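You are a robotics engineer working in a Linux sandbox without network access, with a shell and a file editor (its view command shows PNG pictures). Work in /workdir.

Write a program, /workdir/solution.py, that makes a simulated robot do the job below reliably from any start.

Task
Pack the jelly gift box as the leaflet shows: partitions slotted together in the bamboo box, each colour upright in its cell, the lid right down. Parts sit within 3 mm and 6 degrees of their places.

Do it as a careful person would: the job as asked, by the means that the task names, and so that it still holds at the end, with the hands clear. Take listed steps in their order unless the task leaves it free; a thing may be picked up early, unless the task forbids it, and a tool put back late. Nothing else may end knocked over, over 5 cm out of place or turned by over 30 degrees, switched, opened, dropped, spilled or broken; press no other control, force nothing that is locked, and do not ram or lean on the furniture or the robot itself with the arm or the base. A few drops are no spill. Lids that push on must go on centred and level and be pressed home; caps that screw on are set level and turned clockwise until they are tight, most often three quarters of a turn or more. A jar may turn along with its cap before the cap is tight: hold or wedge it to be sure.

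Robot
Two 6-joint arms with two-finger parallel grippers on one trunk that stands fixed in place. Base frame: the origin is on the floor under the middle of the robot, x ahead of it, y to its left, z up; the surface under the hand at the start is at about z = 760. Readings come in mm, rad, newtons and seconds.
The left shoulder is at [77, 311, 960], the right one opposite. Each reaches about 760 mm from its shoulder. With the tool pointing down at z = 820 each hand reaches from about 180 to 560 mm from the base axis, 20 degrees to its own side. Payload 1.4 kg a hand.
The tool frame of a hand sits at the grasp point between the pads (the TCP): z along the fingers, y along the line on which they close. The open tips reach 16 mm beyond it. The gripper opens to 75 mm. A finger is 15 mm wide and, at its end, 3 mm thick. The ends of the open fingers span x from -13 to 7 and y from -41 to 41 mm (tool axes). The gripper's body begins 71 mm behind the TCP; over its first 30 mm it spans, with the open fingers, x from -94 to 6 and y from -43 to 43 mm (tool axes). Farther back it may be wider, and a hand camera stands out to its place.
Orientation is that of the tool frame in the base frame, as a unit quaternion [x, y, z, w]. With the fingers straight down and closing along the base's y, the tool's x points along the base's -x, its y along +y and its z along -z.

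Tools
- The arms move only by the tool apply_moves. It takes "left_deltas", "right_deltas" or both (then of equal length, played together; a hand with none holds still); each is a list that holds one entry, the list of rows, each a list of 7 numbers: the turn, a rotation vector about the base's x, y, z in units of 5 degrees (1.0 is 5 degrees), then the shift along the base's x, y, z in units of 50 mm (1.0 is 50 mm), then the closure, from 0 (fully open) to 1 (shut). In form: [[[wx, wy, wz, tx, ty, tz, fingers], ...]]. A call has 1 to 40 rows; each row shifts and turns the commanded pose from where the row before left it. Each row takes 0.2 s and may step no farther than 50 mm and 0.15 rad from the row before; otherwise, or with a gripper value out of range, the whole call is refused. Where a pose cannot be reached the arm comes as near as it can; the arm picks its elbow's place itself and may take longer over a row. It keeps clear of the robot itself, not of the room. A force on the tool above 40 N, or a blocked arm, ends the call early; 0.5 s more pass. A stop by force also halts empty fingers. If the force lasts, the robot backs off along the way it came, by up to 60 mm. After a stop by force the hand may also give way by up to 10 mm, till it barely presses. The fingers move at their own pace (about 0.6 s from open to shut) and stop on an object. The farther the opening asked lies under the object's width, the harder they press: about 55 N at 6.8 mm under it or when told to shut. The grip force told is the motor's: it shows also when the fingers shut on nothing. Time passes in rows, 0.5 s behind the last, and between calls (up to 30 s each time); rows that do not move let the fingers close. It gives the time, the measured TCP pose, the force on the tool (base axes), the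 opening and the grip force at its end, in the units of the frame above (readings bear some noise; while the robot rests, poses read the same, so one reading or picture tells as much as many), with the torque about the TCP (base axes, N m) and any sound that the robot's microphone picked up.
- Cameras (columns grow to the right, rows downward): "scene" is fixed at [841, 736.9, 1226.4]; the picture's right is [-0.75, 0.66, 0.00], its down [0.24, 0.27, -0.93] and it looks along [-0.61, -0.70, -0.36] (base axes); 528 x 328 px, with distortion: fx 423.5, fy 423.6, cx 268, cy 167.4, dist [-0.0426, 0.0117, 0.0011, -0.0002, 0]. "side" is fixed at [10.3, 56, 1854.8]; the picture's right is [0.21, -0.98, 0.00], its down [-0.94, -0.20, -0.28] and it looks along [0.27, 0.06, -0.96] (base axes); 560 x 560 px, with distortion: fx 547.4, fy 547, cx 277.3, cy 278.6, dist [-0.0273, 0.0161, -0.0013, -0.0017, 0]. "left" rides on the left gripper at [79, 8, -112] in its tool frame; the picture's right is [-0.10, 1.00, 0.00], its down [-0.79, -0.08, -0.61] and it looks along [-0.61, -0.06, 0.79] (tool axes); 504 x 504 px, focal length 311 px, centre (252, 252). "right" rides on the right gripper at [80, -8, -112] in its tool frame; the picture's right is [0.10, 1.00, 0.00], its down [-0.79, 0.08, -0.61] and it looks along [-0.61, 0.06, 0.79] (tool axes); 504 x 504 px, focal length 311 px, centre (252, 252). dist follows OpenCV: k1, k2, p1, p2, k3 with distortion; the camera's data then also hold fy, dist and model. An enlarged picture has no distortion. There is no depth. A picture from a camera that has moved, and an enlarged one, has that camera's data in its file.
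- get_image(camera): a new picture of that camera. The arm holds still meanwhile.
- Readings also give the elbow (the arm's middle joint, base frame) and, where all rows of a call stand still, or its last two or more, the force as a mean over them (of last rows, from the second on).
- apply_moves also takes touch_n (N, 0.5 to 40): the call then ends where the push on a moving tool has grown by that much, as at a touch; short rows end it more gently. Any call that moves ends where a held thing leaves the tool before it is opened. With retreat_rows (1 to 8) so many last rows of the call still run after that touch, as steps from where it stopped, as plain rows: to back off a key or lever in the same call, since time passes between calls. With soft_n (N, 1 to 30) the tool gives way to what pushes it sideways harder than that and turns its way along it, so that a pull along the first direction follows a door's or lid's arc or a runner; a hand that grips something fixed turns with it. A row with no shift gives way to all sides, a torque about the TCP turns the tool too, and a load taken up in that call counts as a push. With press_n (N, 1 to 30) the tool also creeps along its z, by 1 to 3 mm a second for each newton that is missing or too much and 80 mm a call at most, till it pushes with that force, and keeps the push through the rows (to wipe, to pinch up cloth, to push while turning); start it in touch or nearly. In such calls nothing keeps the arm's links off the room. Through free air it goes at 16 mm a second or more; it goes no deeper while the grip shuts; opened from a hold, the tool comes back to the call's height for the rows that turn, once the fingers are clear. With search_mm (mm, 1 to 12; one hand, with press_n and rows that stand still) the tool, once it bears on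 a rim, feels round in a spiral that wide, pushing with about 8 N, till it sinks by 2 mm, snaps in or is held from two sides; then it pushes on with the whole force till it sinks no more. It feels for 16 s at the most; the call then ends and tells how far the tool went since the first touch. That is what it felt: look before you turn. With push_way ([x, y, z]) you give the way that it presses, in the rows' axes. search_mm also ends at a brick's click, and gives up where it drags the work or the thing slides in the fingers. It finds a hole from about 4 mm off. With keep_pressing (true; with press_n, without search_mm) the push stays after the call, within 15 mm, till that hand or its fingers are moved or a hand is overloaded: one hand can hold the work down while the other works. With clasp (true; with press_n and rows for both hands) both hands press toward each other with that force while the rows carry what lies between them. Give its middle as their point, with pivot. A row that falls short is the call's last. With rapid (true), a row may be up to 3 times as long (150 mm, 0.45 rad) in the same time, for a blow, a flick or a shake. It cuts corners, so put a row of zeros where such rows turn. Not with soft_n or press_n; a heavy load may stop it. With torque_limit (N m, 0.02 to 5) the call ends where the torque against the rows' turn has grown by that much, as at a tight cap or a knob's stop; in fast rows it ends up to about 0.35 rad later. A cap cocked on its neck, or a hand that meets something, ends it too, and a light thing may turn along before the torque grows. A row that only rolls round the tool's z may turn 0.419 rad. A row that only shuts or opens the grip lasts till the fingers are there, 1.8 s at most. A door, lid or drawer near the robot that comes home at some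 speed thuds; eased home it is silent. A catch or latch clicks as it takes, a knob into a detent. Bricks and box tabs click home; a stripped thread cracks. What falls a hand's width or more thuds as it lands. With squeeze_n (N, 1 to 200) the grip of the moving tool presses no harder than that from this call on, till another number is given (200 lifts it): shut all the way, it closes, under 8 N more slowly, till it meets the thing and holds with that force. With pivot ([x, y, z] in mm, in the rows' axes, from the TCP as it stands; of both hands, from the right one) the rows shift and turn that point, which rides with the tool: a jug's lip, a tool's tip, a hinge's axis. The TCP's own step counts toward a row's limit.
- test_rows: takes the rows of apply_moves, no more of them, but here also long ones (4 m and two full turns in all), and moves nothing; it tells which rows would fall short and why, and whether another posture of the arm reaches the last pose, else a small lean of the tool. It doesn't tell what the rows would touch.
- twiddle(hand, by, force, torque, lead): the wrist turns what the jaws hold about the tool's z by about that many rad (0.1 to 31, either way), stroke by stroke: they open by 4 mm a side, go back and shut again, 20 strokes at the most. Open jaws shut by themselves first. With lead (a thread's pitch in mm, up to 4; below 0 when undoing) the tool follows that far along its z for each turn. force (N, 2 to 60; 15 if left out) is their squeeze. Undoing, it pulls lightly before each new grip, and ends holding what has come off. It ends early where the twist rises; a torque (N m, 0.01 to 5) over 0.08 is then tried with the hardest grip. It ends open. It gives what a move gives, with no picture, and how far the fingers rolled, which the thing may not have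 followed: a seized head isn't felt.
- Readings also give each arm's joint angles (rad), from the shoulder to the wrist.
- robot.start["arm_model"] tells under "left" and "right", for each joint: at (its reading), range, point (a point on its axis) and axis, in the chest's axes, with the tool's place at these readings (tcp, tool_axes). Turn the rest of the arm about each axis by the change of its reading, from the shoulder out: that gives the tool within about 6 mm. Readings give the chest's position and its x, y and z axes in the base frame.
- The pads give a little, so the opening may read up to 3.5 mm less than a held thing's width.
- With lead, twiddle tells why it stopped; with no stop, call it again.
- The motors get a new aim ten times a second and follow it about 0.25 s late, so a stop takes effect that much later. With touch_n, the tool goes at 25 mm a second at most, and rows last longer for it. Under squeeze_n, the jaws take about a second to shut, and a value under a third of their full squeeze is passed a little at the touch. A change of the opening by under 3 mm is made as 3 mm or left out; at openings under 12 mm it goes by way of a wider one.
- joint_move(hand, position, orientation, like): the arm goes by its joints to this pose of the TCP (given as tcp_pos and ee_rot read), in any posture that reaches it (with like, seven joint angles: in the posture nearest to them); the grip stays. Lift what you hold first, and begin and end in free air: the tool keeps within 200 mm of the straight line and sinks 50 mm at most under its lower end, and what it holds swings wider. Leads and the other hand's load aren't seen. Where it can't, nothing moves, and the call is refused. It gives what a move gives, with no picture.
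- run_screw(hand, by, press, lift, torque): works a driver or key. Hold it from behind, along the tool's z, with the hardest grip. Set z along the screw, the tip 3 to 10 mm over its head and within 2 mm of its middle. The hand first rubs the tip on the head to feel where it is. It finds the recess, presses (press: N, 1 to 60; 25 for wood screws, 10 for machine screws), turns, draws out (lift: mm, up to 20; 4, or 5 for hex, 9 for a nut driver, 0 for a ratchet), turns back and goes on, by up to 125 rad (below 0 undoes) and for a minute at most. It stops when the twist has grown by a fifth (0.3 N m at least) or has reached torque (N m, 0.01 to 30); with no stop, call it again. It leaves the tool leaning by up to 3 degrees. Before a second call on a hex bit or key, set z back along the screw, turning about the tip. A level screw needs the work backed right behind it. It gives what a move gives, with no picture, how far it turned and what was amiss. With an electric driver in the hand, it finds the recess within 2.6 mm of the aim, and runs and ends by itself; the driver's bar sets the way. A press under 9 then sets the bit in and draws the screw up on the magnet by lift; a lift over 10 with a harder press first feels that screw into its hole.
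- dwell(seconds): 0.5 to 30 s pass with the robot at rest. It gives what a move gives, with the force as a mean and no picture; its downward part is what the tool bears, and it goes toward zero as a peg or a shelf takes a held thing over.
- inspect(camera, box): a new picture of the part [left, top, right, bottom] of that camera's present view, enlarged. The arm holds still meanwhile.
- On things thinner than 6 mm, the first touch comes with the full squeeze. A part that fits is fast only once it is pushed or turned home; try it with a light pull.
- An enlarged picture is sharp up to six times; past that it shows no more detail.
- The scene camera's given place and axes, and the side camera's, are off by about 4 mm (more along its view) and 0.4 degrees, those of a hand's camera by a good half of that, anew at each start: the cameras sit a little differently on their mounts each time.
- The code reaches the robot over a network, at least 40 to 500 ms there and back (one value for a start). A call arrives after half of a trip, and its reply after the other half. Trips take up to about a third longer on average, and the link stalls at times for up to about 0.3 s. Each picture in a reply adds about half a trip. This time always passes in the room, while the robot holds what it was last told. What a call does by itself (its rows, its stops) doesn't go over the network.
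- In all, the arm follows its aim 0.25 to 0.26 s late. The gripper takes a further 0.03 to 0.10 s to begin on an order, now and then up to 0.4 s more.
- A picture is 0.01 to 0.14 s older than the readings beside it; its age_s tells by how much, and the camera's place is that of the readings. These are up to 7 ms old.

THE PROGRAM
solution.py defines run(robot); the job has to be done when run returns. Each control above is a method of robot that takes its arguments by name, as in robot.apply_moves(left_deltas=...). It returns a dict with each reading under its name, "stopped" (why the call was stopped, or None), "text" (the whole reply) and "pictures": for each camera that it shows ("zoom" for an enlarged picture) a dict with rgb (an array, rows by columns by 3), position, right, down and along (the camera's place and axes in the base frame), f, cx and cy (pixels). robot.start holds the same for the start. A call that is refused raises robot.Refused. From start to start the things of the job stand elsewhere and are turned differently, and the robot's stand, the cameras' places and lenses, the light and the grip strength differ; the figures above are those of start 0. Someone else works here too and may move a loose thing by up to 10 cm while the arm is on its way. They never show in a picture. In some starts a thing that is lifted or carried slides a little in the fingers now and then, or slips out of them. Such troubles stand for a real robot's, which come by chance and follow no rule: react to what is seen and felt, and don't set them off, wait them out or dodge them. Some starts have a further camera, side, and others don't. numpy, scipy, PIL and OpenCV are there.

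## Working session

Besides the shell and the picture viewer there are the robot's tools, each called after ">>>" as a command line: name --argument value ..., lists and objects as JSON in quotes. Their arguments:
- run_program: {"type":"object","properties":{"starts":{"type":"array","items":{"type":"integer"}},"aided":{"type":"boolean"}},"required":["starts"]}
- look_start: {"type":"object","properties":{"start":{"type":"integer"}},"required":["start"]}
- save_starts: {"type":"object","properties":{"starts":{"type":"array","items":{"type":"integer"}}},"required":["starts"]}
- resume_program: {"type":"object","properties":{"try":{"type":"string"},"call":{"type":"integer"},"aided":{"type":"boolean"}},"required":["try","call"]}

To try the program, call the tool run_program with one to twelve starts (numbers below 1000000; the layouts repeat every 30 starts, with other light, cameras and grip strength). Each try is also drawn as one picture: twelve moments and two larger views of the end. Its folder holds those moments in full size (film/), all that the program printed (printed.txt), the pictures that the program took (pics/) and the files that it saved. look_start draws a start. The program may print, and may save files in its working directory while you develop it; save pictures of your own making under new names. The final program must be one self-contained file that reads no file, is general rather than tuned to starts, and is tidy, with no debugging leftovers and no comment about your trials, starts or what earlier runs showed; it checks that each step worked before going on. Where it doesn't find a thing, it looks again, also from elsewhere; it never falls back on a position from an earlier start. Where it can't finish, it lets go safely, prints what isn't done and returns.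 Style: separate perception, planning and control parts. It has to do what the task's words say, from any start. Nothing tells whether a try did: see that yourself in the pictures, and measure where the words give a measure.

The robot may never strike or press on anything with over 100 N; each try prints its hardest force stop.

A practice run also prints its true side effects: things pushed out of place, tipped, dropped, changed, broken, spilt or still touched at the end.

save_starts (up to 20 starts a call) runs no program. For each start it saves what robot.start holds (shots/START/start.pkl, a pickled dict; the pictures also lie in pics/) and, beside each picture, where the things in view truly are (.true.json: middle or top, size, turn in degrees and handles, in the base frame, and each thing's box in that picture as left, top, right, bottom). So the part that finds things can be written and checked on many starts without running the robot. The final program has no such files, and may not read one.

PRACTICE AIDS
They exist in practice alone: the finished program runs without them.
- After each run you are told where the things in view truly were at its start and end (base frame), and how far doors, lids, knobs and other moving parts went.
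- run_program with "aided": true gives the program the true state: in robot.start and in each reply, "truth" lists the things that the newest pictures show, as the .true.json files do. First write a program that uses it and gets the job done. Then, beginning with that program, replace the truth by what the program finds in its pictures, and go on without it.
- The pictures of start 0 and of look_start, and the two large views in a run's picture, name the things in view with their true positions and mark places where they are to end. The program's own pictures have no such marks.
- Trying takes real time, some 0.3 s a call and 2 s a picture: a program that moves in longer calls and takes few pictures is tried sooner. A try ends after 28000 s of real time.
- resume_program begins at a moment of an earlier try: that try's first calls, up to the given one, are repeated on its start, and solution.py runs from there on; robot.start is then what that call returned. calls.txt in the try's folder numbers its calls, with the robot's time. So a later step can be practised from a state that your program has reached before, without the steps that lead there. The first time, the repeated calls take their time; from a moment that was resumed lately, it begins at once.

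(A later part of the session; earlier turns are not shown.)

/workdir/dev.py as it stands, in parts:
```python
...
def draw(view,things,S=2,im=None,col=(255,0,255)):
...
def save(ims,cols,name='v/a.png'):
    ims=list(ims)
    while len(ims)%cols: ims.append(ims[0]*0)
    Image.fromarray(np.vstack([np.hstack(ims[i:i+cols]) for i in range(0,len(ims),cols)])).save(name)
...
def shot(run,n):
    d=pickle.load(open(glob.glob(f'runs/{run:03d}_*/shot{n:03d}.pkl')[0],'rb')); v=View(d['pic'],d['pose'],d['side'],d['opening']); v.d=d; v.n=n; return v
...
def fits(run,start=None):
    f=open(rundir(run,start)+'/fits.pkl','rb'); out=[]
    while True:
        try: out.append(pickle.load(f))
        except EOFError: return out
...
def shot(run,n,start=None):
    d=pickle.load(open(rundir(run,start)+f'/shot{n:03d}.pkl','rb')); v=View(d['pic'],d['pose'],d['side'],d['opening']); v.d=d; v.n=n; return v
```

>>> run_program --starts '[1,2,3,4,5,6,7,8,12,16,18,19]' --aided true

```text
start 1: the program ran to its end; ended at 801 s after 418 calls; force stops 0; side effects: none; picture: runs/022_start1/film.png
truly, at the start (base frame, mm): bamboo box middle [406.0, -47.0, 773.0], turned -89.0 degrees; jelly cup middle [279.0, 298.0, 783.0], turned -103.0 degrees; jelly cup middle [263.0, 233.0, 783.0], turned -63.0 degrees; jelly cup middle [251.0, 154.0, 783.0], turned -34.0 degrees; jelly cup middle [344.0, 282.0, 783.0], turned 17.0 degrees; jelly cup middle [318.0, 135.0, 783.0], turned 72.0 degrees; jelly cup middle [409.0, 267.0, 783.0], turned 137.0 degrees; jelly cup middle [394.0, 202.0, 783.0], turned 177.0 degrees; jelly cup middle [378.0, 137.0, 783.0], turned -143.0 degrees; long partition middle [305.0, -311.0, 777.0], turned -88.0 degrees; short partition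 middle [203.0, -315.0, 777.0], turned -88.0 degrees; short partition middle [237.0, -314.0, 777.0], turned -88.0 degrees; short partition middle [271.0, -312.0, 777.0], turned -88.0 degrees; clear lid middle [480.0, -381.0, 798.0], turned -5.0 degrees; blue jelly cup middle [329.0, 217.0, 783.0], turned 57.0 degrees; partition board middle [332.0, -310.0, 767.0], turned -88.0 degrees
truly, at the end (base frame, mm): bamboo box middle [408.0, -46.0, 773.0], turned -89.0 degrees; jelly cup middle [433.0, -18.0, 784.0], turned -143.0 degrees; jelly cup middle [264.0, 233.0, 783.0], turned -63.0 degrees; jelly cup middle [434.0, -123.0, 784.0], turned -45.0 degrees; jelly cup middle [433.0, -71.0, 784.0], turned -26.0 degrees; jelly cup middle [381.0, -72.0, 784.0], turned 55.0 degrees; jelly cup middle [409.0, 267.0, 783.0], turned 137.0 degrees; jelly cup middle [381.0, -20.0, 784.0], turned 147.0 degrees; jelly cup middle [383.0, -125.0, 784.0], turned -173.0 degrees; long partition middle [408.0, -46.0, 776.0], turned 91.0 degrees; short partition middle [409.0, -98.0, 776.0], turned -179.0 degrees; short partition middle [408.0, -46.0, 776.0], turned 1.0 degrees; short partition middle [407.0, 6.0, 776.0], turned 2.0 degrees; clear lid middle [480.0, -381.0, 798.0], turned -5.0 degrees; blue jelly cup middle [329.0, 217.0, 783.0], turned 57.0 degrees; jelly tray middle [329.0, 217.0, 766.0], turned -103.0 degrees
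Trying again: the short partition is not where it was
Trying again: the short partition is not where it was
Trying again: the short partition is not where it was
Trying again: the short partition is not where it was
Trying again: the purple cup is not where it was
Trying again: the purple cup is not where it was
Trying again: the purple cup is not where it was
Trying again: the purple cup is not where it was
Trying again: the purple cup is not where it was
Trying again: the purple cup is not where it was
Trying again: the purple cup is not where it was
Trying again: the purple cup is not where it was
Stopped: the purple cup could not be packed

start 2: the program ran to its end; ended at 247 s after 104 calls; force stops 0; side effects: none; picture: runs/022_start2/film.png
truly, at the start (base frame, mm): bamboo box middle [394.0, -111.0, 773.0], turned -90.0 degrees; jelly cup middle [227.0, 219.0, 783.0], turned -97.0 degrees; jelly cup middle [219.0, 153.0, 783.0], turned -57.0 degrees; jelly cup middle [211.0, 86.0, 783.0], turned -17.0 degrees; jelly cup middle [293.0, 212.0, 783.0], turned 23.0 degrees; jelly cup middle [278.0, 79.0, 783.0], turned 103.0 degrees; jelly cup middle [360.0, 204.0, 783.0], turned 143.0 degrees; jelly cup middle [352.0, 137.0, 783.0], turned -177.0 degrees; jelly cup middle [344.0, 71.0, 783.0], turned -137.0 degrees; long partition middle [278.0, -370.0, 777.0], turned -90.0 degrees; short partition middle [176.0, -370.0, 777.0], turned -90.0 degrees; short partition middle [210.0, -370.0, 777.0], turned -90.0 degrees; short partition middle [244.0, -370.0, 777.0], turned -90.0 degrees; clear lid middle [383.0, -370.0, 799.0], turned -90.0 degrees; blue jelly cup middle [285.0, 145.0, 783.0], turned 63.0 degrees; partition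 board middle [305.0, -370.0, 767.0], turned -90.0 degrees
truly, at the end (base frame, mm): bamboo box middle [394.0, -111.0, 773.0], turned -90.0 degrees; jelly cup middle [227.0, 219.0, 783.0], turned -97.0 degrees; jelly cup middle [219.0, 153.0, 783.0], turned -57.0 degrees; jelly cup middle [211.0, 86.0, 783.0], turned -17.0 degrees; jelly cup middle [293.0, 212.0, 783.0], turned 23.0 degrees; jelly cup middle [278.0, 79.0, 783.0], turned 103.0 degrees; jelly cup middle [360.0, 204.0, 783.0], turned 143.0 degrees; jelly cup middle [352.0, 137.0, 783.0], turned -177.0 degrees; jelly cup middle [344.0, 71.0, 783.0], turned -137.0 degrees; long partition middle [278.0, -370.0, 777.0], turned -90.0 degrees; short partition middle [176.0, -370.0, 777.0], turned -90.0 degrees; short partition middle [210.0, -370.0, 777.0], turned -90.0 degrees; short partition middle [244.0, -370.0, 777.0], turned -90.0 degrees; clear lid middle [383.0, -370.0, 799.0], turned -90.0 degrees; partition board middle [305.0, -370.0, 767.0], turned -90.0 degrees; blue jelly cup middle [285.0, 145.0, 783.0], turned 63.0 degrees
Trying again: the long partition is not where it was
Trying again: the long partition is not where it was
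Trying again: the long partition is not where it was
Trying again: the long partition is not where it was
Trying again: the long partition is not where it was
Trying again: the long partition is not where it was
Trying again: the long partition is not where it was
Trying again: the long partition is not where it was
Stopped: the long partition could not be packed

start 3: the program ran to its end; ended at 739 s after 408 calls; force stops 0; side effects: none; picture: runs/022_start3/film.png
truly, at the start (base frame, mm): bamboo box middle [493.0, -6.0, 773.0], turned -85.0 degrees; jelly cup middle [364.0, 344.0, 783.0], turned -85.0 degrees; jelly cup middle [380.0, 268.0, 783.0], turned -170.0 degrees; jelly cup middle [375.0, 211.0, 783.0], turned -5.0 degrees; jelly cup middle [431.0, 350.0, 783.0], turned 35.0 degrees; jelly cup middle [441.0, 216.0, 783.0], turned 115.0 degrees; jelly cup middle [497.0, 355.0, 783.0], turned 155.0 degrees; jelly cup middle [503.0, 288.0, 783.0], turned -165.0 degrees; jelly cup middle [508.0, 221.0, 783.0], turned -125.0 degrees; long partition middle [431.0, -266.0, 777.0], turned -90.0 degrees; short partition middle [329.0, -266.0, 777.0], turned -90.0 degrees; short partition middle [363.0, -266.0, 777.0], turned -90.0 degrees; short partition middle [397.0, -266.0, 777.0], turned -90.0 degrees; clear lid middle [536.0, -267.0, 799.0], turned -90.0 degrees; partition board middle [458.0, -267.0, 767.0], turned -90.0 degrees; blue jelly cup middle [436.0, 283.0, 783.0], turned 75.0 degrees
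truly, at the end (base frame, mm): bamboo box middle [497.0, 0.0, 773.0], turned -85.0 degrees; jelly cup middle [472.0, -28.0, 784.0], turned -134.0 degrees; jelly cup middle [478.0, -81.0, 784.0], turned 152.0 degrees; jelly cup middle [530.0, -76.0, 784.0], turned -28.0 degrees; jelly cup middle [468.0, 23.0, 784.0], turned -8.0 degrees; jelly cup middle [521.0, 28.0, 784.0], turned 96.0 degrees; jelly cup middle [464.0, 76.0, 784.0], turned 118.0 degrees; jelly cup middle [525.0, -24.0, 784.0], turned 160.0 degrees; jelly cup middle [517.0, 80.0, 784.0], turned -142.0 degrees; long partition middle [497.0, 0.0, 776.0], turned -85.0 degrees; short partition middle [502.0, -52.0, 776.0], turned -175.0 degrees; short partition middle [498.0, -1.0, 776.0], turned -175.0 degrees; short partition middle [493.0, 52.0, 776.0], turned -175.0 degrees; clear lid middle [498.0, 1.0, 798.0], turned -85.0 degrees; blue jelly cup middle [436.0, 283.0, 783.0], turned 75.0 degrees; partition board middle [456.0, -266.0, 767.0], turned -90.0 degrees

start 4: the program ran to its end; ended at 258 s after 95 calls; force stops 0; side effects: none; picture: runs/022_start4/film.png
truly, at the start (base frame, mm): bamboo box middle [443.0, -56.0, 773.0], turned -73.0 degrees; jelly cup middle [310.0, 279.0, 783.0], turned -96.0 degrees; jelly cup middle [303.0, 212.0, 783.0], turned -56.0 degrees; jelly cup middle [296.0, 146.0, 783.0], turned -16.0 degrees; jelly cup middle [377.0, 272.0, 783.0], turned 24.0 degrees; jelly cup middle [363.0, 139.0, 783.0], turned 104.0 degrees; jelly cup middle [444.0, 265.0, 783.0], turned 144.0 degrees; jelly cup middle [436.0, 198.0, 783.0], turned -176.0 degrees; jelly cup middle [429.0, 131.0, 783.0], turned -136.0 degrees; long partition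 middle [378.0, -320.0, 777.0], turned -90.0 degrees; short partition middle [276.0, -320.0, 777.0], turned -90.0 degrees; short partition middle [310.0, -320.0, 777.0], turned -90.0 degrees; short partition middle [344.0, -320.0, 777.0], turned -90.0 degrees; clear lid middle [483.0, -320.0, 799.0], turned -90.0 degrees; partition board middle [405.0, -320.0, 767.0], turned -90.0 degrees; blue jelly cup middle [370.0, 205.0, 783.0], turned 64.0 degrees
truly, at the end (base frame, mm): bamboo box middle [443.0, -56.0, 773.0], turned -73.0 degrees; jelly cup middle [310.0, 279.0, 783.0], turned -96.0 degrees; jelly cup middle [303.0, 212.0, 783.0], turned -56.0 degrees; jelly cup middle [296.0, 146.0, 783.0], turned -16.0 degrees; jelly cup middle [377.0, 272.0, 783.0], turned 24.0 degrees; jelly cup middle [363.0, 139.0, 783.0], turned 104.0 degrees; jelly cup middle [444.0, 265.0, 783.0], turned 144.0 degrees; jelly cup middle [436.0, 198.0, 783.0], turned -176.0 degrees; jelly cup middle [429.0, 131.0, 783.0], turned -136.0 degrees; long partition middle [378.0, -320.0, 777.0], turned -90.0 degrees; short partition middle [276.0, -320.0, 777.0], turned -90.0 degrees; short partition middle [310.0, -320.0, 777.0], turned -90.0 degrees; short partition middle [344.0, -320.0, 777.0], turned -90.0 degrees; clear lid middle [483.0, -320.0, 799.0], turned -90.0 degrees; partition board middle [405.0, -320.0, 767.0], turned -90.0 degrees; blue jelly cup middle [370.0, 205.0, 783.0], turned 64.0 degrees
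Trying again: the long partition is not where it was
Trying again: the long partition is not where it was
Trying again: the long partition is not where it was
Trying again: the long partition is not where it was
Trying again: the long partition is not where it was
Trying again: the long partition is not where it was
Trying again: the long partition is not where it was
Trying again: the long partition is not where it was
Stopped: the long partition could not be packed

start 5: the program ran to its end; ended at 1011 s after 480 calls; force stops 0; side effects: none; picture: runs/022_start5/film.png
truly, at the start (base frame, mm): bamboo box middle [549.0, -105.0, 773.0], turned -99.0 degrees; jelly cup middle [437.0, 212.0, 783.0], turned -79.0 degrees; jelly cup middle [417.0, 153.0, 783.0], turned -47.0 degrees; jelly cup middle [420.0, 86.0, 783.0], turned -7.0 degrees; jelly cup middle [490.0, 242.0, 783.0], turned -168.0 degrees; jelly cup middle [487.0, 90.0, 783.0], turned 113.0 degrees; jelly cup middle [547.0, 227.0, 783.0], turned 153.0 degrees; jelly cup middle [568.0, 166.0, 783.0], turned 46.0 degrees; jelly cup middle [554.0, 93.0, 783.0], turned -127.0 degrees; long partition middle [460.0, -368.0, 777.0], turned -89.0 degrees; short partition middle [358.0, -369.0, 777.0], turned -89.0 degrees; short partition middle [392.0, -369.0, 777.0], turned -89.0 degrees; short partition middle [426.0, -368.0, 777.0], turned -89.0 degrees; clear lid middle [612.0, -426.0, 799.0], turned -174.0 degrees; partition board middle [487.0, -367.0, 767.0], turned -89.0 degrees; blue jelly cup middle [484.0, 157.0, 783.0], turned 73.0 degrees
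truly, at the end (base frame, mm): bamboo box middle [395.0, -99.0, 773.0], turned -89.0 degrees; jelly cup middle [419.0, -72.0, 784.0], turned -112.0 degrees; jelly cup middle [419.0, -21.0, 784.0], turned -67.0 degrees; jelly cup middle [422.0, -178.0, 784.0], turned -30.0 degrees; jelly cup middle [368.0, -73.0, 784.0], turned 149.0 degrees; jelly cup middle [369.0, -126.0, 784.0], turned 90.0 degrees; jelly cup middle [367.0, -21.0, 784.0], turned 115.0 degrees; jelly cup middle [421.0, -126.0, 784.0], turned 10.0 degrees; jelly cup middle [369.0, -179.0, 784.0], turned -161.0 degrees; long partition middle [396.0, -99.0, 776.0], turned 91.0 degrees; short partition middle [396.0, -151.0, 776.0], turned 0.0 degrees; short partition middle [395.0, -47.0, 776.0], turned 1.0 degrees; short partition middle [396.0, -99.0, 776.0], turned 1.0 degrees; clear lid middle [397.0, -99.0, 798.0], turned -89.0 degrees; partition board middle [488.0, -367.0, 767.0], turned -89.0 degrees; blue jelly cup middle [484.0, 157.0, 783.0], turned 73.0 degrees
Trying again: the lid is not seen in the hand
Trying again: the lid is not seen in the hand
Trying again: the lid is not seen in the hand
Trying again: the lid is not seen in the hand
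Trying again: the lid is not seen in the hand

start 6: the program ran to its end; ended at 889 s after 409 calls; force stops 0; side effects: none; picture: runs/022_start6/film.png
truly, at the start (base frame, mm): bamboo box middle [564.0, 70.0, 773.0], turned -105.0 degrees; jelly cup middle [407.0, 393.0, 783.0], turned -173.0 degrees; jelly cup middle [422.0, 323.0, 783.0], turned -46.0 degrees; jelly cup middle [427.0, 256.0, 783.0], turned -6.0 degrees; jelly cup middle [485.0, 394.0, 783.0], turned 34.0 degrees; jelly cup middle [494.0, 260.0, 783.0], turned 114.0 degrees; jelly cup middle [561.0, 405.0, 783.0], turned 74.0 degrees; jelly cup middle [556.0, 332.0, 783.0], turned -166.0 degrees; jelly cup middle [561.0, 265.0, 783.0], turned -126.0 degrees; long partition middle [477.0, -224.0, 777.0], turned -91.0 degrees; short partition middle [375.0, -223.0, 777.0], turned -91.0 degrees; short partition middle [409.0, -223.0, 777.0], turned -91.0 degrees; short partition middle [443.0, -223.0, 777.0], turned -91.0 degrees; clear lid middle [582.0, -225.0, 799.0], turned -91.0 degrees; partition board middle [504.0, -224.0, 767.0], turned -91.0 degrees; blue jelly cup middle [489.0, 327.0, 783.0], turned 74.0 degrees
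truly, at the end (base frame, mm): bamboo box middle [423.0, 50.0, 773.0], turned -91.0 degrees; jelly cup middle [396.0, 24.0, 784.0], turned 131.0 degrees; jelly cup middle [450.0, 128.0, 784.0], turned -75.0 degrees; jelly cup middle [448.0, -29.0, 784.0], turned -40.0 degrees; jelly cup middle [397.0, 76.0, 784.0], turned -13.0 degrees; jelly cup middle [449.0, 75.0, 784.0], turned 89.0 degrees; jelly cup middle [398.0, 128.0, 784.0], turned 35.0 degrees; jelly cup middle [449.0, 23.0, 784.0], turned 155.0 degrees; jelly cup middle [397.0, -28.0, 784.0], turned -167.0 degrees; long partition middle [424.0, 50.0, 776.0], turned -91.0 degrees; short partition middle [423.0, -1.0, 776.0], turned 179.0 degrees; short partition middle [424.0, 102.0, 776.0], turned 180.0 degrees; short partition middle [424.0, 50.0, 776.0], turned 179.0 degrees; clear lid middle [424.0, 49.0, 798.0], turned -90.0 degrees; blue jelly cup middle [489.0, 327.0, 783.0], turned 74.0 degrees; jelly tray middle [489.0, 327.0, 766.0], turned -86.0 degrees

start 7: the program ran to its end; ended at 950 s after 530 calls; force stops 0; side effects: none; picture: runs/022_start7/film.png
truly, at the start (base frame, mm): bamboo box middle [500.0, 0.0, 773.0], turned -90.0 degrees; jelly cup middle [370.0, 327.0, 783.0], turned -86.0 degrees; jelly cup middle [374.0, 260.0, 783.0], turned -46.0 degrees; jelly cup middle [370.0, 188.0, 783.0], turned 159.0 degrees; jelly cup middle [437.0, 331.0, 783.0], turned 34.0 degrees; jelly cup middle [460.0, 201.0, 783.0], turned -110.0 degrees; jelly cup middle [504.0, 336.0, 783.0], turned 154.0 degrees; jelly cup middle [508.0, 269.0, 783.0], turned -166.0 degrees; jelly cup middle [526.0, 216.0, 783.0], turned 13.0 degrees; long partition middle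 [428.0, -270.0, 777.0], turned -90.0 degrees; short partition middle [326.0, -270.0, 777.0], turned -90.0 degrees; short partition middle [360.0, -270.0, 777.0], turned -90.0 degrees; short partition middle [394.0, -270.0, 777.0], turned -90.0 degrees; clear lid middle [537.0, -252.0, 799.0], turned 85.0 degrees; partition board middle [455.0, -270.0, 767.0], turned -90.0 degrees; blue jelly cup middle [441.0, 264.0, 783.0], turned 74.0 degrees
truly, at the end (base frame, mm): bamboo box middle [370.0, -4.0, 773.0], turned -91.0 degrees; jelly cup middle [342.0, -28.0, 784.0], turned -142.0 degrees; jelly cup middle [342.0, -80.0, 784.0], turned -93.0 degrees; jelly cup middle [394.0, -82.0, 784.0], turned 129.0 degrees; jelly cup middle [343.0, 24.0, 784.0], turned -16.0 degrees; jelly cup middle [395.0, 22.0, 784.0], turned -137.0 degrees; jelly cup middle [344.0, 76.0, 784.0], turned 110.0 degrees; jelly cup middle [395.0, -29.0, 784.0], turned 152.0 degrees; jelly cup middle [395.0, 73.0, 784.0], turned -12.0 degrees; long partition middle [370.0, -4.0, 776.0], turned -91.0 degrees; short partition middle [369.0, -56.0, 776.0], turned 179.0 degrees; short partition middle [371.0, 49.0, 776.0], turned 179.0 degrees; short partition middle [370.0, -4.0, 776.0], turned 179.0 degrees; clear lid middle [371.0, -4.0, 798.0], turned 89.0 degrees; partition board middle [455.0, -270.0, 767.0], turned -90.0 degrees; blue jelly cup middle [441.0, 264.0, 783.0], turned 74.0 degrees
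Trying again: the short partition is not seen in the hand
Trying again: the box was not where it had been
Trying again: the lid is not where it was
Trying again: the lid is not where it was
Trying again: the lid is not in the box
Trying again: no lid was found within reach
Trying again: no lid was found within reach
Trying again: no lid was found within reach
Trying again: no lid was found within reach
Trying again: no lid was found within reach
Stopped: the lid could not be packed

start 8: the program ran to its end; ended at 1081 s after 459 calls; force stops 0; side effects: none; picture: runs/022_start8/film.png
truly, at the start (base frame, mm): bamboo box middle [445.0, 47.0, 773.0], turned -92.0 degrees; jelly cup middle [327.0, 373.0, 783.0], turned -96.0 degrees; jelly cup middle [320.0, 306.0, 783.0], turned -56.0 degrees; jelly cup middle [314.0, 239.0, 783.0], turned -16.0 degrees; jelly cup middle [394.0, 366.0, 783.0], turned 24.0 degrees; jelly cup middle [383.0, 220.0, 783.0], turned -153.0 degrees; jelly cup middle [460.0, 359.0, 783.0], turned 144.0 degrees; jelly cup middle [454.0, 292.0, 783.0], turned -176.0 degrees; jelly cup middle [447.0, 226.0, 783.0], turned -136.0 degrees; long partition middle [378.0, -220.0, 777.0], turned -90.0 degrees; short partition middle [276.0, -220.0, 777.0], turned -90.0 degrees; short partition middle [310.0, -220.0, 777.0], turned -90.0 degrees; short partition middle [344.0, -220.0, 777.0], turned -90.0 degrees; clear lid middle [483.0, -220.0, 799.0], turned -90.0 degrees; blue jelly cup middle [387.0, 299.0, 783.0], turned 64.0 degrees; jelly tray middle [387.0, 299.0, 766.0], turned -96.0 degrees
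truly, at the end (base frame, mm): bamboo box middle [384.0, 48.0, 773.0], turned -91.0 degrees; jelly cup middle [409.0, 74.0, 784.0], turned -144.0 degrees; jelly cup middle [356.0, -29.0, 784.0], turned -105.0 degrees; jelly cup middle [407.0, -29.0, 784.0], turned -47.0 degrees; jelly cup middle [409.0, 22.0, 784.0], turned -26.0 degrees; jelly cup middle [357.0, 23.0, 784.0], turned 177.0 degrees; jelly cup middle [359.0, 126.0, 784.0], turned 106.0 degrees; jelly cup middle [357.0, 75.0, 784.0], turned 148.0 degrees; jelly cup middle [410.0, 126.0, 784.0], turned -152.0 degrees; long partition middle [384.0, 48.0, 776.0], turned -91.0 degrees; short partition middle [384.0, -4.0, 776.0], turned 179.0 degrees; short partition middle [384.0, 49.0, 776.0], turned 179.0 degrees; short partition middle [385.0, 101.0, 776.0], turned 180.0 degrees; clear lid middle [385.0, 50.0, 798.0], turned -91.0 degrees; blue jelly cup middle [387.0, 299.0, 783.0], turned 64.0 degrees; jelly tray middle [387.0, 299.0, 766.0], turned -96.0 degrees
Trying again: the long partition is not where it was
Trying again: the long partition is not where it was

start 12: the program ran to its end; ended at 331 s after 128 calls; force stops 0; side effects: none; picture: runs/022_start12/film.png
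truly, at the start (base frame, mm): bamboo box middle [514.0, 8.0, 773.0], turned -88.0 degrees; jelly cup middle [374.0, 324.0, 783.0], turned -93.0 degrees; jelly cup middle [352.0, 253.0, 783.0], turned 166.0 degrees; jelly cup middle [367.0, 190.0, 783.0], turned -13.0 degrees; jelly cup middle [441.0, 321.0, 783.0], turned 27.0 degrees; jelly cup middle [434.0, 187.0, 783.0], turned 107.0 degrees; jelly cup middle [507.0, 317.0, 783.0], turned 147.0 degrees; jelly cup middle [504.0, 251.0, 783.0], turned -173.0 degrees; jelly cup middle [519.0, 190.0, 783.0], turned -50.0 degrees; long partition middle [418.0, -264.0, 777.0], turned -90.0 degrees; short partition middle [316.0, -264.0, 777.0], turned -90.0 degrees; short partition middle [350.0, -264.0, 777.0], turned -90.0 degrees; short partition middle [384.0, -264.0, 777.0], turned -90.0 degrees; clear lid middle [604.0, -297.0, 799.0], turned 4.0 degrees; blue jelly cup middle [437.0, 254.0, 783.0], turned 67.0 degrees; partition board middle [445.0, -264.0, 767.0], turned -90.0 degrees
truly, at the end (base frame, mm): bamboo box middle [381.0, 4.0, 773.0], turned -90.0 degrees; jelly cup middle [374.0, 324.0, 783.0], turned -93.0 degrees; jelly cup middle [352.0, 253.0, 783.0], turned 166.0 degrees; jelly cup middle [367.0, 190.0, 783.0], turned -13.0 degrees; jelly cup middle [441.0, 321.0, 783.0], turned 27.0 degrees; jelly cup middle [434.0, 187.0, 783.0], turned 107.0 degrees; jelly cup middle [507.0, 317.0, 783.0], turned 147.0 degrees; jelly cup middle [504.0, 251.0, 783.0], turned -173.0 degrees; jelly cup middle [519.0, 190.0, 783.0], turned -50.0 degrees; long partition middle [418.0, -264.0, 777.0], turned -90.0 degrees; short partition middle [316.0, -264.0, 777.0], turned -90.0 degrees; short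 partition middle [350.0, -264.0, 777.0], turned -90.0 degrees; short partition middle [384.0, -264.0, 777.0], turned -90.0 degrees; clear lid middle [604.0, -297.0, 799.0], turned 4.0 degrees; partition board middle [445.0, -264.0, 767.0], turned -90.0 degrees; blue jelly cup middle [437.0, 254.0, 783.0], turned 67.0 degrees
Trying again: the long partition is not where it was
Trying again: the long partition is not where it was
Trying again: the long partition is not where it was
Trying again: the long partition is not where it was
Trying again: the long partition is not where it was
Trying again: the long partition is not where it was
Trying again: the long partition is not where it was
Trying again: the long partition is not where it was
Stopped: the long partition could not be packed

start 16: the program ran to its end; ended at 455 s after 218 calls; force stops 0; side effects: jb cup2 is still touched; picture: runs/022_start16/film.png
truly, at the start (base frame, mm): bamboo box middle [450.0, -150.0, 773.0], turned -90.0 degrees; jelly cup middle [320.0, 181.0, 783.0], turned -99.0 degrees; jelly cup middle [310.0, 115.0, 783.0], turned -59.0 degrees; jelly cup middle [300.0, 31.0, 783.0], turned 124.0 degrees; jelly cup middle [386.0, 171.0, 783.0], turned 21.0 degrees; jelly cup middle [366.0, 39.0, 783.0], turned 101.0 degrees; jelly cup middle [452.0, 161.0, 783.0], turned 141.0 degrees; jelly cup middle [442.0, 95.0, 783.0], turned -179.0 degrees; jelly cup middle [432.0, 29.0, 783.0], turned -139.0 degrees; long partition middle [378.0, -409.0, 777.0], turned -94.0 degrees; short partition middle [276.0, -402.0, 777.0], turned -94.0 degrees; short partition middle [310.0, -404.0, 777.0], turned -94.0 degrees; short partition middle [344.0, -407.0,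 777.0], turned -94.0 degrees; clear lid middle [483.0, -415.0, 799.0], turned -94.0 degrees; blue jelly cup middle [376.0, 105.0, 783.0], turned 61.0 degrees; jelly tray middle [376.0, 105.0, 766.0], turned -99.0 degrees
truly, at the end (base frame, mm): bamboo box middle [402.0, -142.0, 773.0], turned -94.0 degrees; jelly cup middle [320.0, 181.0, 783.0], turned -99.0 degrees; jelly cup middle [310.0, 115.0, 783.0], turned -59.0 degrees; jelly cup middle [421.0, -221.0, 863.0], turned 116.0 degrees; jelly cup middle [386.0, 171.0, 783.0], turned 21.0 degrees; jelly cup middle [366.0, 39.0, 783.0], turned 101.0 degrees; jelly cup middle [452.0, 161.0, 783.0], turned 141.0 degrees; jelly cup middle [442.0, 95.0, 783.0], turned -179.0 degrees; jelly cup middle [432.0, 29.0, 783.0], turned -139.0 degrees; long partition middle [402.0, -141.0, 776.0], turned 86.0 degrees; short partition middle [399.0, -193.0, 776.0], turned -4.0 degrees; short partition middle [402.0, -142.0, 776.0], turned -4.0 degrees; short partition middle [406.0, -89.0, 776.0], turned -4.0 degrees; clear lid middle [483.0, -415.0, 799.0], turned -94.0 degrees; partition board middle [406.0, -411.0, 767.0], turned -94.0 degrees; jelly box leaflet middle [675.0, -150.0, 893.0], turned -90.0 degrees
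Trying again: the red cup is not seen in the hand
Trying again: the red cup is not seen in the hand
Trying again: the red cup is not seen in the hand
Trying again: the red cup is not seen in the hand
Trying again: the red cup is not seen in the hand
Trying again: the red cup is not seen in the hand
Trying again: the red cup is not seen in the hand
Trying again: the red cup is not seen in the hand
Stopped: the red cup could not be packed

start 18: the program ran to its end; ended at 369 s after 126 calls; force stops 0; side effects: none; picture: runs/022_start18/film.png
truly, at the start (base frame, mm): bamboo box middle [567.0, 60.0, 773.0], turned -88.0 degrees; jelly cup middle [409.0, 377.0, 783.0], turned -88.0 degrees; jelly cup middle [412.0, 323.0, 783.0], turned -63.0 degrees; jelly cup middle [414.0, 243.0, 783.0], turned -8.0 degrees; jelly cup middle [476.0, 379.0, 783.0], turned 32.0 degrees; jelly cup middle [481.0, 245.0, 783.0], turned 112.0 degrees; jelly cup middle [543.0, 382.0, 783.0], turned 152.0 degrees; jelly cup middle [545.0, 315.0, 783.0], turned -168.0 degrees; jelly cup middle [566.0, 237.0, 783.0], turned -51.0 degrees; long partition middle [477.0, -220.0, 777.0], turned -89.0 degrees; short partition middle [375.0, -221.0, 777.0], turned -89.0 degrees; short partition middle [409.0, -221.0, 777.0], turned -89.0 degrees; short partition middle [443.0, -221.0, 777.0], turned -89.0 degrees; clear lid middle [582.0, -219.0, 799.0], turned -89.0 degrees; blue jelly cup middle [478.0, 312.0, 783.0], turned 72.0 degrees; jelly tray middle [479.0, 312.0, 766.0], turned -88.0 degrees
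truly, at the end (base frame, mm): bamboo box middle [412.0, 49.0, 773.0], turned -90.0 degrees; jelly cup middle [409.0, 377.0, 783.0], turned -88.0 degrees; jelly cup middle [412.0, 323.0, 783.0], turned -63.0 degrees; jelly cup middle [414.0, 243.0, 783.0], turned -8.0 degrees; jelly cup middle [476.0, 379.0, 783.0], turned 32.0 degrees; jelly cup middle [481.0, 245.0, 783.0], turned 112.0 degrees; jelly cup middle [543.0, 382.0, 783.0], turned 152.0 degrees; jelly cup middle [545.0, 315.0, 783.0], turned -168.0 degrees; jelly cup middle [566.0, 237.0, 783.0], turned -51.0 degrees; long partition middle [477.0, -220.0, 777.0], turned -89.0 degrees; short partition middle [375.0, -221.0, 777.0], turned -89.0 degrees; short partition middle [409.0, -221.0, 777.0], turned -89.0 degrees; short partition middle [443.0, -221.0, 777.0], turned -89.0 degrees; clear lid middle [554.0, -205.0, 799.0], turned -89.0 degrees; partition board middle [504.0, -220.0, 767.0], turned -89.0 degrees; blue jelly cup middle [478.0, 312.0, 783.0], turned 72.0 degrees
Trying again: the long partition is not where it was
Trying again: the long partition is not where it was
Trying again: the long partition is not where it was
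Trying again: the long partition is not where it was
Trying again: the long partition is not where it was
Trying again: the long partition is not where it was
Trying again: the long partition is not where it was
Trying again: the long partition is not where it was
Stopped: the long partition could not be packed

start 19: the program ran to its end; ended at 609 s after 323 calls; force stops 0; side effects: none; picture: runs/022_start19/film.png
truly, at the start (base frame, mm): bamboo box middle [397.0, 0.0, 773.0], turned -120.0 degrees; jelly cup middle [251.0, 329.0, 783.0], turned -80.0 degrees; jelly cup middle [263.0, 263.0, 783.0], turned -40.0 degrees; jelly cup middle [275.0, 198.0, 783.0], turned 0.0 degrees; jelly cup middle [302.0, 358.0, 783.0], turned 81.0 degrees; jelly cup middle [341.0, 209.0, 783.0], turned 120.0 degrees; jelly cup middle [383.0, 353.0, 783.0], turned 160.0 degrees; jelly cup middle [408.0, 286.0, 783.0], turned -174.0 degrees; jelly cup middle [407.0, 221.0, 783.0], turned -120.0 degrees; long partition middle [329.0, -279.0, 777.0], turned -89.0 degrees; short partition middle [227.0, -280.0, 777.0], turned -89.0 degrees; short partition middle [261.0, -279.0, 777.0], turned -89.0 degrees; short partition middle [295.0, -279.0, 777.0], turned -89.0 degrees; clear lid middle [513.0, -298.0, 799.0], turned -176.0 degrees; blue jelly cup middle [329.0, 275.0, 783.0], turned 80.0 degrees; partition board middle [356.0, -278.0, 767.0], turned -89.0 degrees
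truly, at the end (base frame, mm): bamboo box middle [398.0, 0.0, 773.0], turned -119.0 degrees; jelly cup middle [251.0, 329.0, 783.0], turned -80.0 degrees; jelly cup middle [337.0, -54.0, 784.0], turned -108.0 degrees; jelly cup middle [381.0, -79.0, 784.0], turned -24.0 degrees; jelly cup middle [302.0, 358.0, 783.0], turned 81.0 degrees; jelly cup middle [341.0, 209.0, 783.0], turned 120.0 degrees; jelly cup middle [383.0, 353.0, 783.0], turned 160.0 degrees; jelly cup middle [407.0, -34.0, 784.0], turned 144.0 degrees; jelly cup middle [407.0, 221.0, 783.0], turned -120.0 degrees; long partition middle [398.0, 0.0, 776.0], turned -119.0 degrees; short partition middle [372.0, -46.0, 776.0], turned 151.0 degrees; short partition middle [398.0, 0.0, 776.0], turned 151.0 degrees; short partition middle [423.0, 46.0, 776.0], turned -29.0 degrees; clear lid middle [514.0, -299.0, 799.0], turned -176.0 degrees; blue jelly cup middle [329.0, 275.0, 783.0], turned 80.0 degrees; jelly tray middle [329.0, 275.0, 766.0], turned -80.0 degrees
Trying again: the orange cup is not where it was
Trying again: the orange cup is not where it was
Trying again: the orange cup is not where it was
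Trying again: the orange cup is not where it was
Trying again: the orange cup is not where it was
Trying again: the orange cup is not where it was
Trying again: the orange cup is not where it was
Trying again: the orange cup is not where it was
Stopped: the orange cup could not be packed
```

```bash
cd /workdir && python rep.py 22 | sed 's/<long is not where it was> |lon[0-9]//g; s/<[a-z]* cup is not where it was> |[a-z]*[0-9]//g' | cut -c1-900; for s in 2 4 12 18; do grep -B2 -m1 "not where" runs/022_start$s/log.txt | cut -c1-130; done; grep -B2 -m1 "cup is not where" runs/022_start{1,19}/log.txt | cut -c1-150;  grep -B2 -m1 "short partition is not where" runs/022_start1/log.txt | cut -c1-150
```

```text
start1 108 pics cal66:0.95 |lon 0.0/0.9 |sho 0.2/0.8 |sho 0.1/0.4 |sho <short is not where it was> |sho1 <short is not where it was> |sho2 <short is not where it was> |sho3 <short is not where it was> |sho4 0.2/0.9 |red 1.1/0.0 |pur (slid [ 2.3  0.1  1.   0.2 -2.5 -0. ]) 0.4/0.1 |gre 1.7/0.1 |ora 1.3/0.1 |ora 1.7/0.1 |gre 1.1/0.1 |pur        <purple cup is not where it was> <Stopped: purple cup could not be packed>
start2 29 pics cal66:1.32 |lon        <long is not where it was> <Stopped: long could not be packed>
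start3 124 pics cal66:0.97 |lon 0.1/1.2 |sho 0.2/0.6 |sho 0.1/1.0 |sho 0.2/1.0 |red 0.7/0.0 |pur (slid [-2.4 -0.1 -0.   0.   0.   0. ]) 1.3/0.0 |gre 0.5/0.0 |ora 0.9/0.1 |ora (slid [ 2.2  0.2  0.3  0.3 -3.2 -0. ]) 0.3/0.0 |gre 0.6/0.1 |pur 0.4/0.1 |red 1.3/0.1 |lid 1.4/1.0
start4 29 pics cal66:1.28 |lon        <long is not where it was> <Stopped: long could not be packed>
start5 153 pics cal65:0.89 [box pinched 6.6] cal66:1.14 |lon 0.0/1.1 |sho 0.0/0.7 |sho 0.1/0.4 |sho 0.1/0.9 |red 1.6/0.1 |pur 1.4/0.1 |gre 1.5/0.1 |ora 0.4/0.0 |ora 2.0/0.1 |gre 1.4/0.1 |pur 1.1/0.1 |red 1.3/0.1 |lid <lid is not seen in hand> |lid1 <lid is not seen in hand> |lid2 <lid is not seen in hand> |lid3 <lid is not seen in hand> |lid4 <lid is not seen in hand> |lid5 0.3/1.9
     moved: #014 bamboo box [-155.    5.    0.]
start6 127 pics cal66:0.88 [box pinched 6.4] cal66:0.99 |lon 0.0/1.1 |sho (slid [ 2.2  0.7 -0.1 -0.  -0.  -0. ]) 0.2/0.6 |sho 0.1/1.0 |sho 0.1/1.0 |red 0.9/0.0 |pur 0.6/0.0 |gre 0.9/0.1 |ora 1.1/0.0 |ora 1.5/0.1 |gre 0.7/0.1 |pur 0.4/0.1 |red 0.3/0.0 |lid 1.6/0.9
     moved: #015 bamboo box [-144.  -21.    0.]
start7 170 pics cal66:1.00 [box pinched 6.5] cal66:1.20 |lon 0.1/1.1 |sho <short is not seen in hand> |sho1 <box was not where it had been> |sho2 0.1/0.7 |sho 0.1/0.7 |sho 0.1/0.9 |red 0.7/0.1 |pur 1.9/0.1 |gre 0.9/0.1 |ora 1.8/0.1 |ora 1.4/0.1 |gre 1.3/0.0 |pur 1.5/0.1 |red 1.2/0.0 |lid <lid is not where it was> |lid1 <lid is not where it was> |lid2 <lid is not in box> |lid3 <no lid was found within reach> |lid4 <no lid was found within reach> |lid5 <no lid was found within reach> |lid6 <no lid was found within reach> |lid7 <no lid was found within reach> <Stopped: lid could not be packed>
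     moved: #015 bamboo box [-133.   -5.    0.]
start8 137 pics cal66:0.89 [box pinched 6.6] cal66:0.93 |lon   0.1/1.1 |sho 0.2/1.0 |sho 0.0/0.6 |sho 0.2/0.6 |red 1.7/0.1 |pur 0.7/0.1 |gre 0.7/0.1 |ora 0.4/0.1 |ora 1.7/0.1 |gre 1.2/0.1 |pur 1.3/0.2 |red 0.2/0.2 |lid 1.5/1.3
     moved: #015 bamboo box [-65.   1.   0.]
start12 44 pics cal66:0.93 [box pinched 6.5] cal66:0.96 |lon        <long is not where it was> <Stopped: long could not be packed>
     moved: #015 bamboo box [-133.   -4.    0.]
start16 64 pics cal66:0.93 [box pinched 6.6] cal66:1.06 |lon 0.1/1.2 |sho 0.1/0.5 |sho 0.1/1.0 |sho 0.1/0.1 |red <red cup is not seen in hand> |red1 <red cup is not seen in hand> |red2 <red cup is not seen in hand> |red3 <red cup is not seen in hand> |red4 <red cup is not seen in hand> |red5 <red cup is not seen in hand> |red6 <red cup is not seen in hand> |red7 <red cup is not seen in hand> <Stopped: red cup could not be packed>
     moved: #015 bamboo box [-51.   8.   0.]
start18 44 pics cal66:0.81 [box pinched 6.5] cal66:1.33 |lon        <long is not where it was> <Stopped: long could not be packed>
     moved: #014 clear lid [-28.  14.   0.]; #015 bamboo box [-155.  -11.    0.]
start19 85 pics cal66:0.78 |lon 0.1/0.9 |sho 0.1/0.5 |sho 0.2/0.9 |sho 0.1/0.6 |red 1.4/0.1 |pur (slid [-2.4 -0.3 -0.  -0.   0.1 -0. ]) 1.3/0.0 |gre 1.2/0.1 |ora        <orange cup is not where it was> <Stopped: orange cup could not be packed>
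    #13 LONG [ 551.1 -125.6  766.3   -0.    -0.  -155.4] 0.67 41 err [273.1 244.4   0.3] yaw -90.0 tilt 0
    #14 LONG [ 259.6 -368.1  766.9    0.    -0.   -90.4] 0.64 84 err [-18.4   1.9   0.9] yaw -90.0 tilt 0
PRINT Trying again: the long partition is not where it was
    #13 LONG [ 374.6 -317.9  766.1    0.    -0.   -88.2] 0.88 84 err [-3.4  2.1  0.1] yaw -90.0 tilt 0
    #14 LONG [ 376.5 -315.9  766.5    0.     0.   -88.5] 0.50 84 err [-1.5  4.1  0.5] yaw -90.0 tilt 0
PRINT Trying again: the long partition is not where it was
    #28 LONG [ 356.7 -319.2  766.1    0.    -0.   -89.4] 0.73 42 err [-61.4 -55.2   0.1] yaw -90.0 tilt 0
    #29 LONG [ 423.  -266.1  766.3   -0.    -0.    90.6] 0.55 62 err [ 5.  -2.1  0.3] yaw -90.0 tilt 0
PRINT Trying again: the long partition is not where it was
    #28 LONG [ 465.5 -231.2  766.1   -0.    -0.   -90. ] 0.83 84 err [-11.5 -11.2   0.1] yaw -89.0 tilt 0
    #29 LONG [ 465.9 -230.9  766.3    0.    -0.    89.8] 0.59 78 err [-11.1 -10.9   0.3] yaw -89.0 tilt 0
PRINT Trying again: the long partition is not where it was
runs/022_start1/log.txt-    #92 CUP [262.5 231.9 762.8  -0.    0.   -0. ] 1.00 51 err [-1.5 -1.1 -1.2] yaw -63.0 tilt 0
runs/022_start1/log.txt-    #93 CUP [262.4 230.2 762.5   0.    0.  -18.6] 0.60 36 err [-1.6 -2.8 -1.5] yaw -63.0 tilt 0
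runs/022_start1/log.txt:PRINT Trying again: the purple cup is not where it was
--
runs/022_start19/log.txt-    #69 CUP [248.2 332.4 763.9  -0.   -0.    0. ] 1.00 29 err [-2.8  3.4 -0.1] yaw -80.0 tilt 0
runs/022_start19/log.txt-    #70 CUP [245.7 331.9 763.4  -0.   -0.  -15.2] 0.38 23 err [-5.3  2.9 -0.6] yaw -80.0 tilt 0
runs/022_start19/log.txt:PRINT Trying again: the orange cup is not where it was
    #31 SHORT [ 367.6 -392.5  766.     0.     0.   -96.1] 0.73 40 err [163.6 -77.5   0. ] yaw -88.0 tilt 0
    #32 SHORT [ 368.1 -389.1  766.     0.     0.   -96.1] 0.01 1 err [164.1 -74.1   0. ] yaw -88.0 tilt 0
PRINT Trying again: the short partition is not where it was
```

```bash
cd /workdir && cat >> dev.py <<'E'
def multi(items,cols,S=1.2,h=380):
    ims=[]
    for run,st,n in items:
        v=shot(run,n,st); im=draw(v,[],S)
        for f in fits(run,st):
            if f[0]==n and f[4]>.3: draw(v,[(globals()[f[1]],f[2])],S,im,(0,255,0) if f[4]>.65 else (255,0,255))
        im=np.ascontiguousarray(im[:int(h*S)]); cv2.putText(im,'%d:%d'%(st,n),(5,18),0,.6,(255,255,0),2); ims.append(im)
    save(ims,cols)
E
grep -B1 -m2 "not seen" runs/022_start{16,5,7}/log.txt | cut -c1-150; python -c "
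from dev import *
multi([(22,4,14),(22,12,29),(22,1,31),(22,1,93),(22,19,70),(22,16,56)],3)"
```

```text
runs/022_start16/log.txt-    #56 CUP [ 425.9 -222.6  818.8    0.3   -0.   -55.2] 0.36 13 err [ 2.9 -2.7 -0.2] yaw 116.0 tilt 1
runs/022_start16/log.txt:PRINT Trying again: the red cup is not seen in the hand
--
runs/022_start16/log.txt-    #57 CUP [ 423.4 -221.3  817.5    9.6    6.6  -55.4] 0.53 23 err [ 5.6 -5.4  3.2] yaw 116.0 tilt 1
runs/022_start16/log.txt:PRINT Trying again: the red cup is not seen in the hand
--
runs/022_start5/log.txt-    #141 LID [404.6 -98.5 794.2   0.1   0.2  91.2] 0.62 38 err [ 7.7  1.5 -1.3] yaw -89.0 tilt 0
runs/022_start5/log.txt:PRINT Trying again: the lid is not seen in the hand
--
runs/022_start5/log.txt-    #142 LID [404.4 -96.5 820.2  -0.3   0.1  90.7] 0.64 39 err [ 8.4  2.7 -1.3] yaw -90.0 tilt 0
runs/022_start5/log.txt:PRINT Trying again: the lid is not seen in the hand
--
runs/022_start7/log.txt-    #38 SHORT [376.5  68.2 845.1  -0.4   5.    1.7] 0.63 23 err [ 1.5 13.3 -5.9] yaw 179.0 tilt 4
runs/022_start7/log.txt:PRINT Trying again: the short partition is not seen in the hand
```

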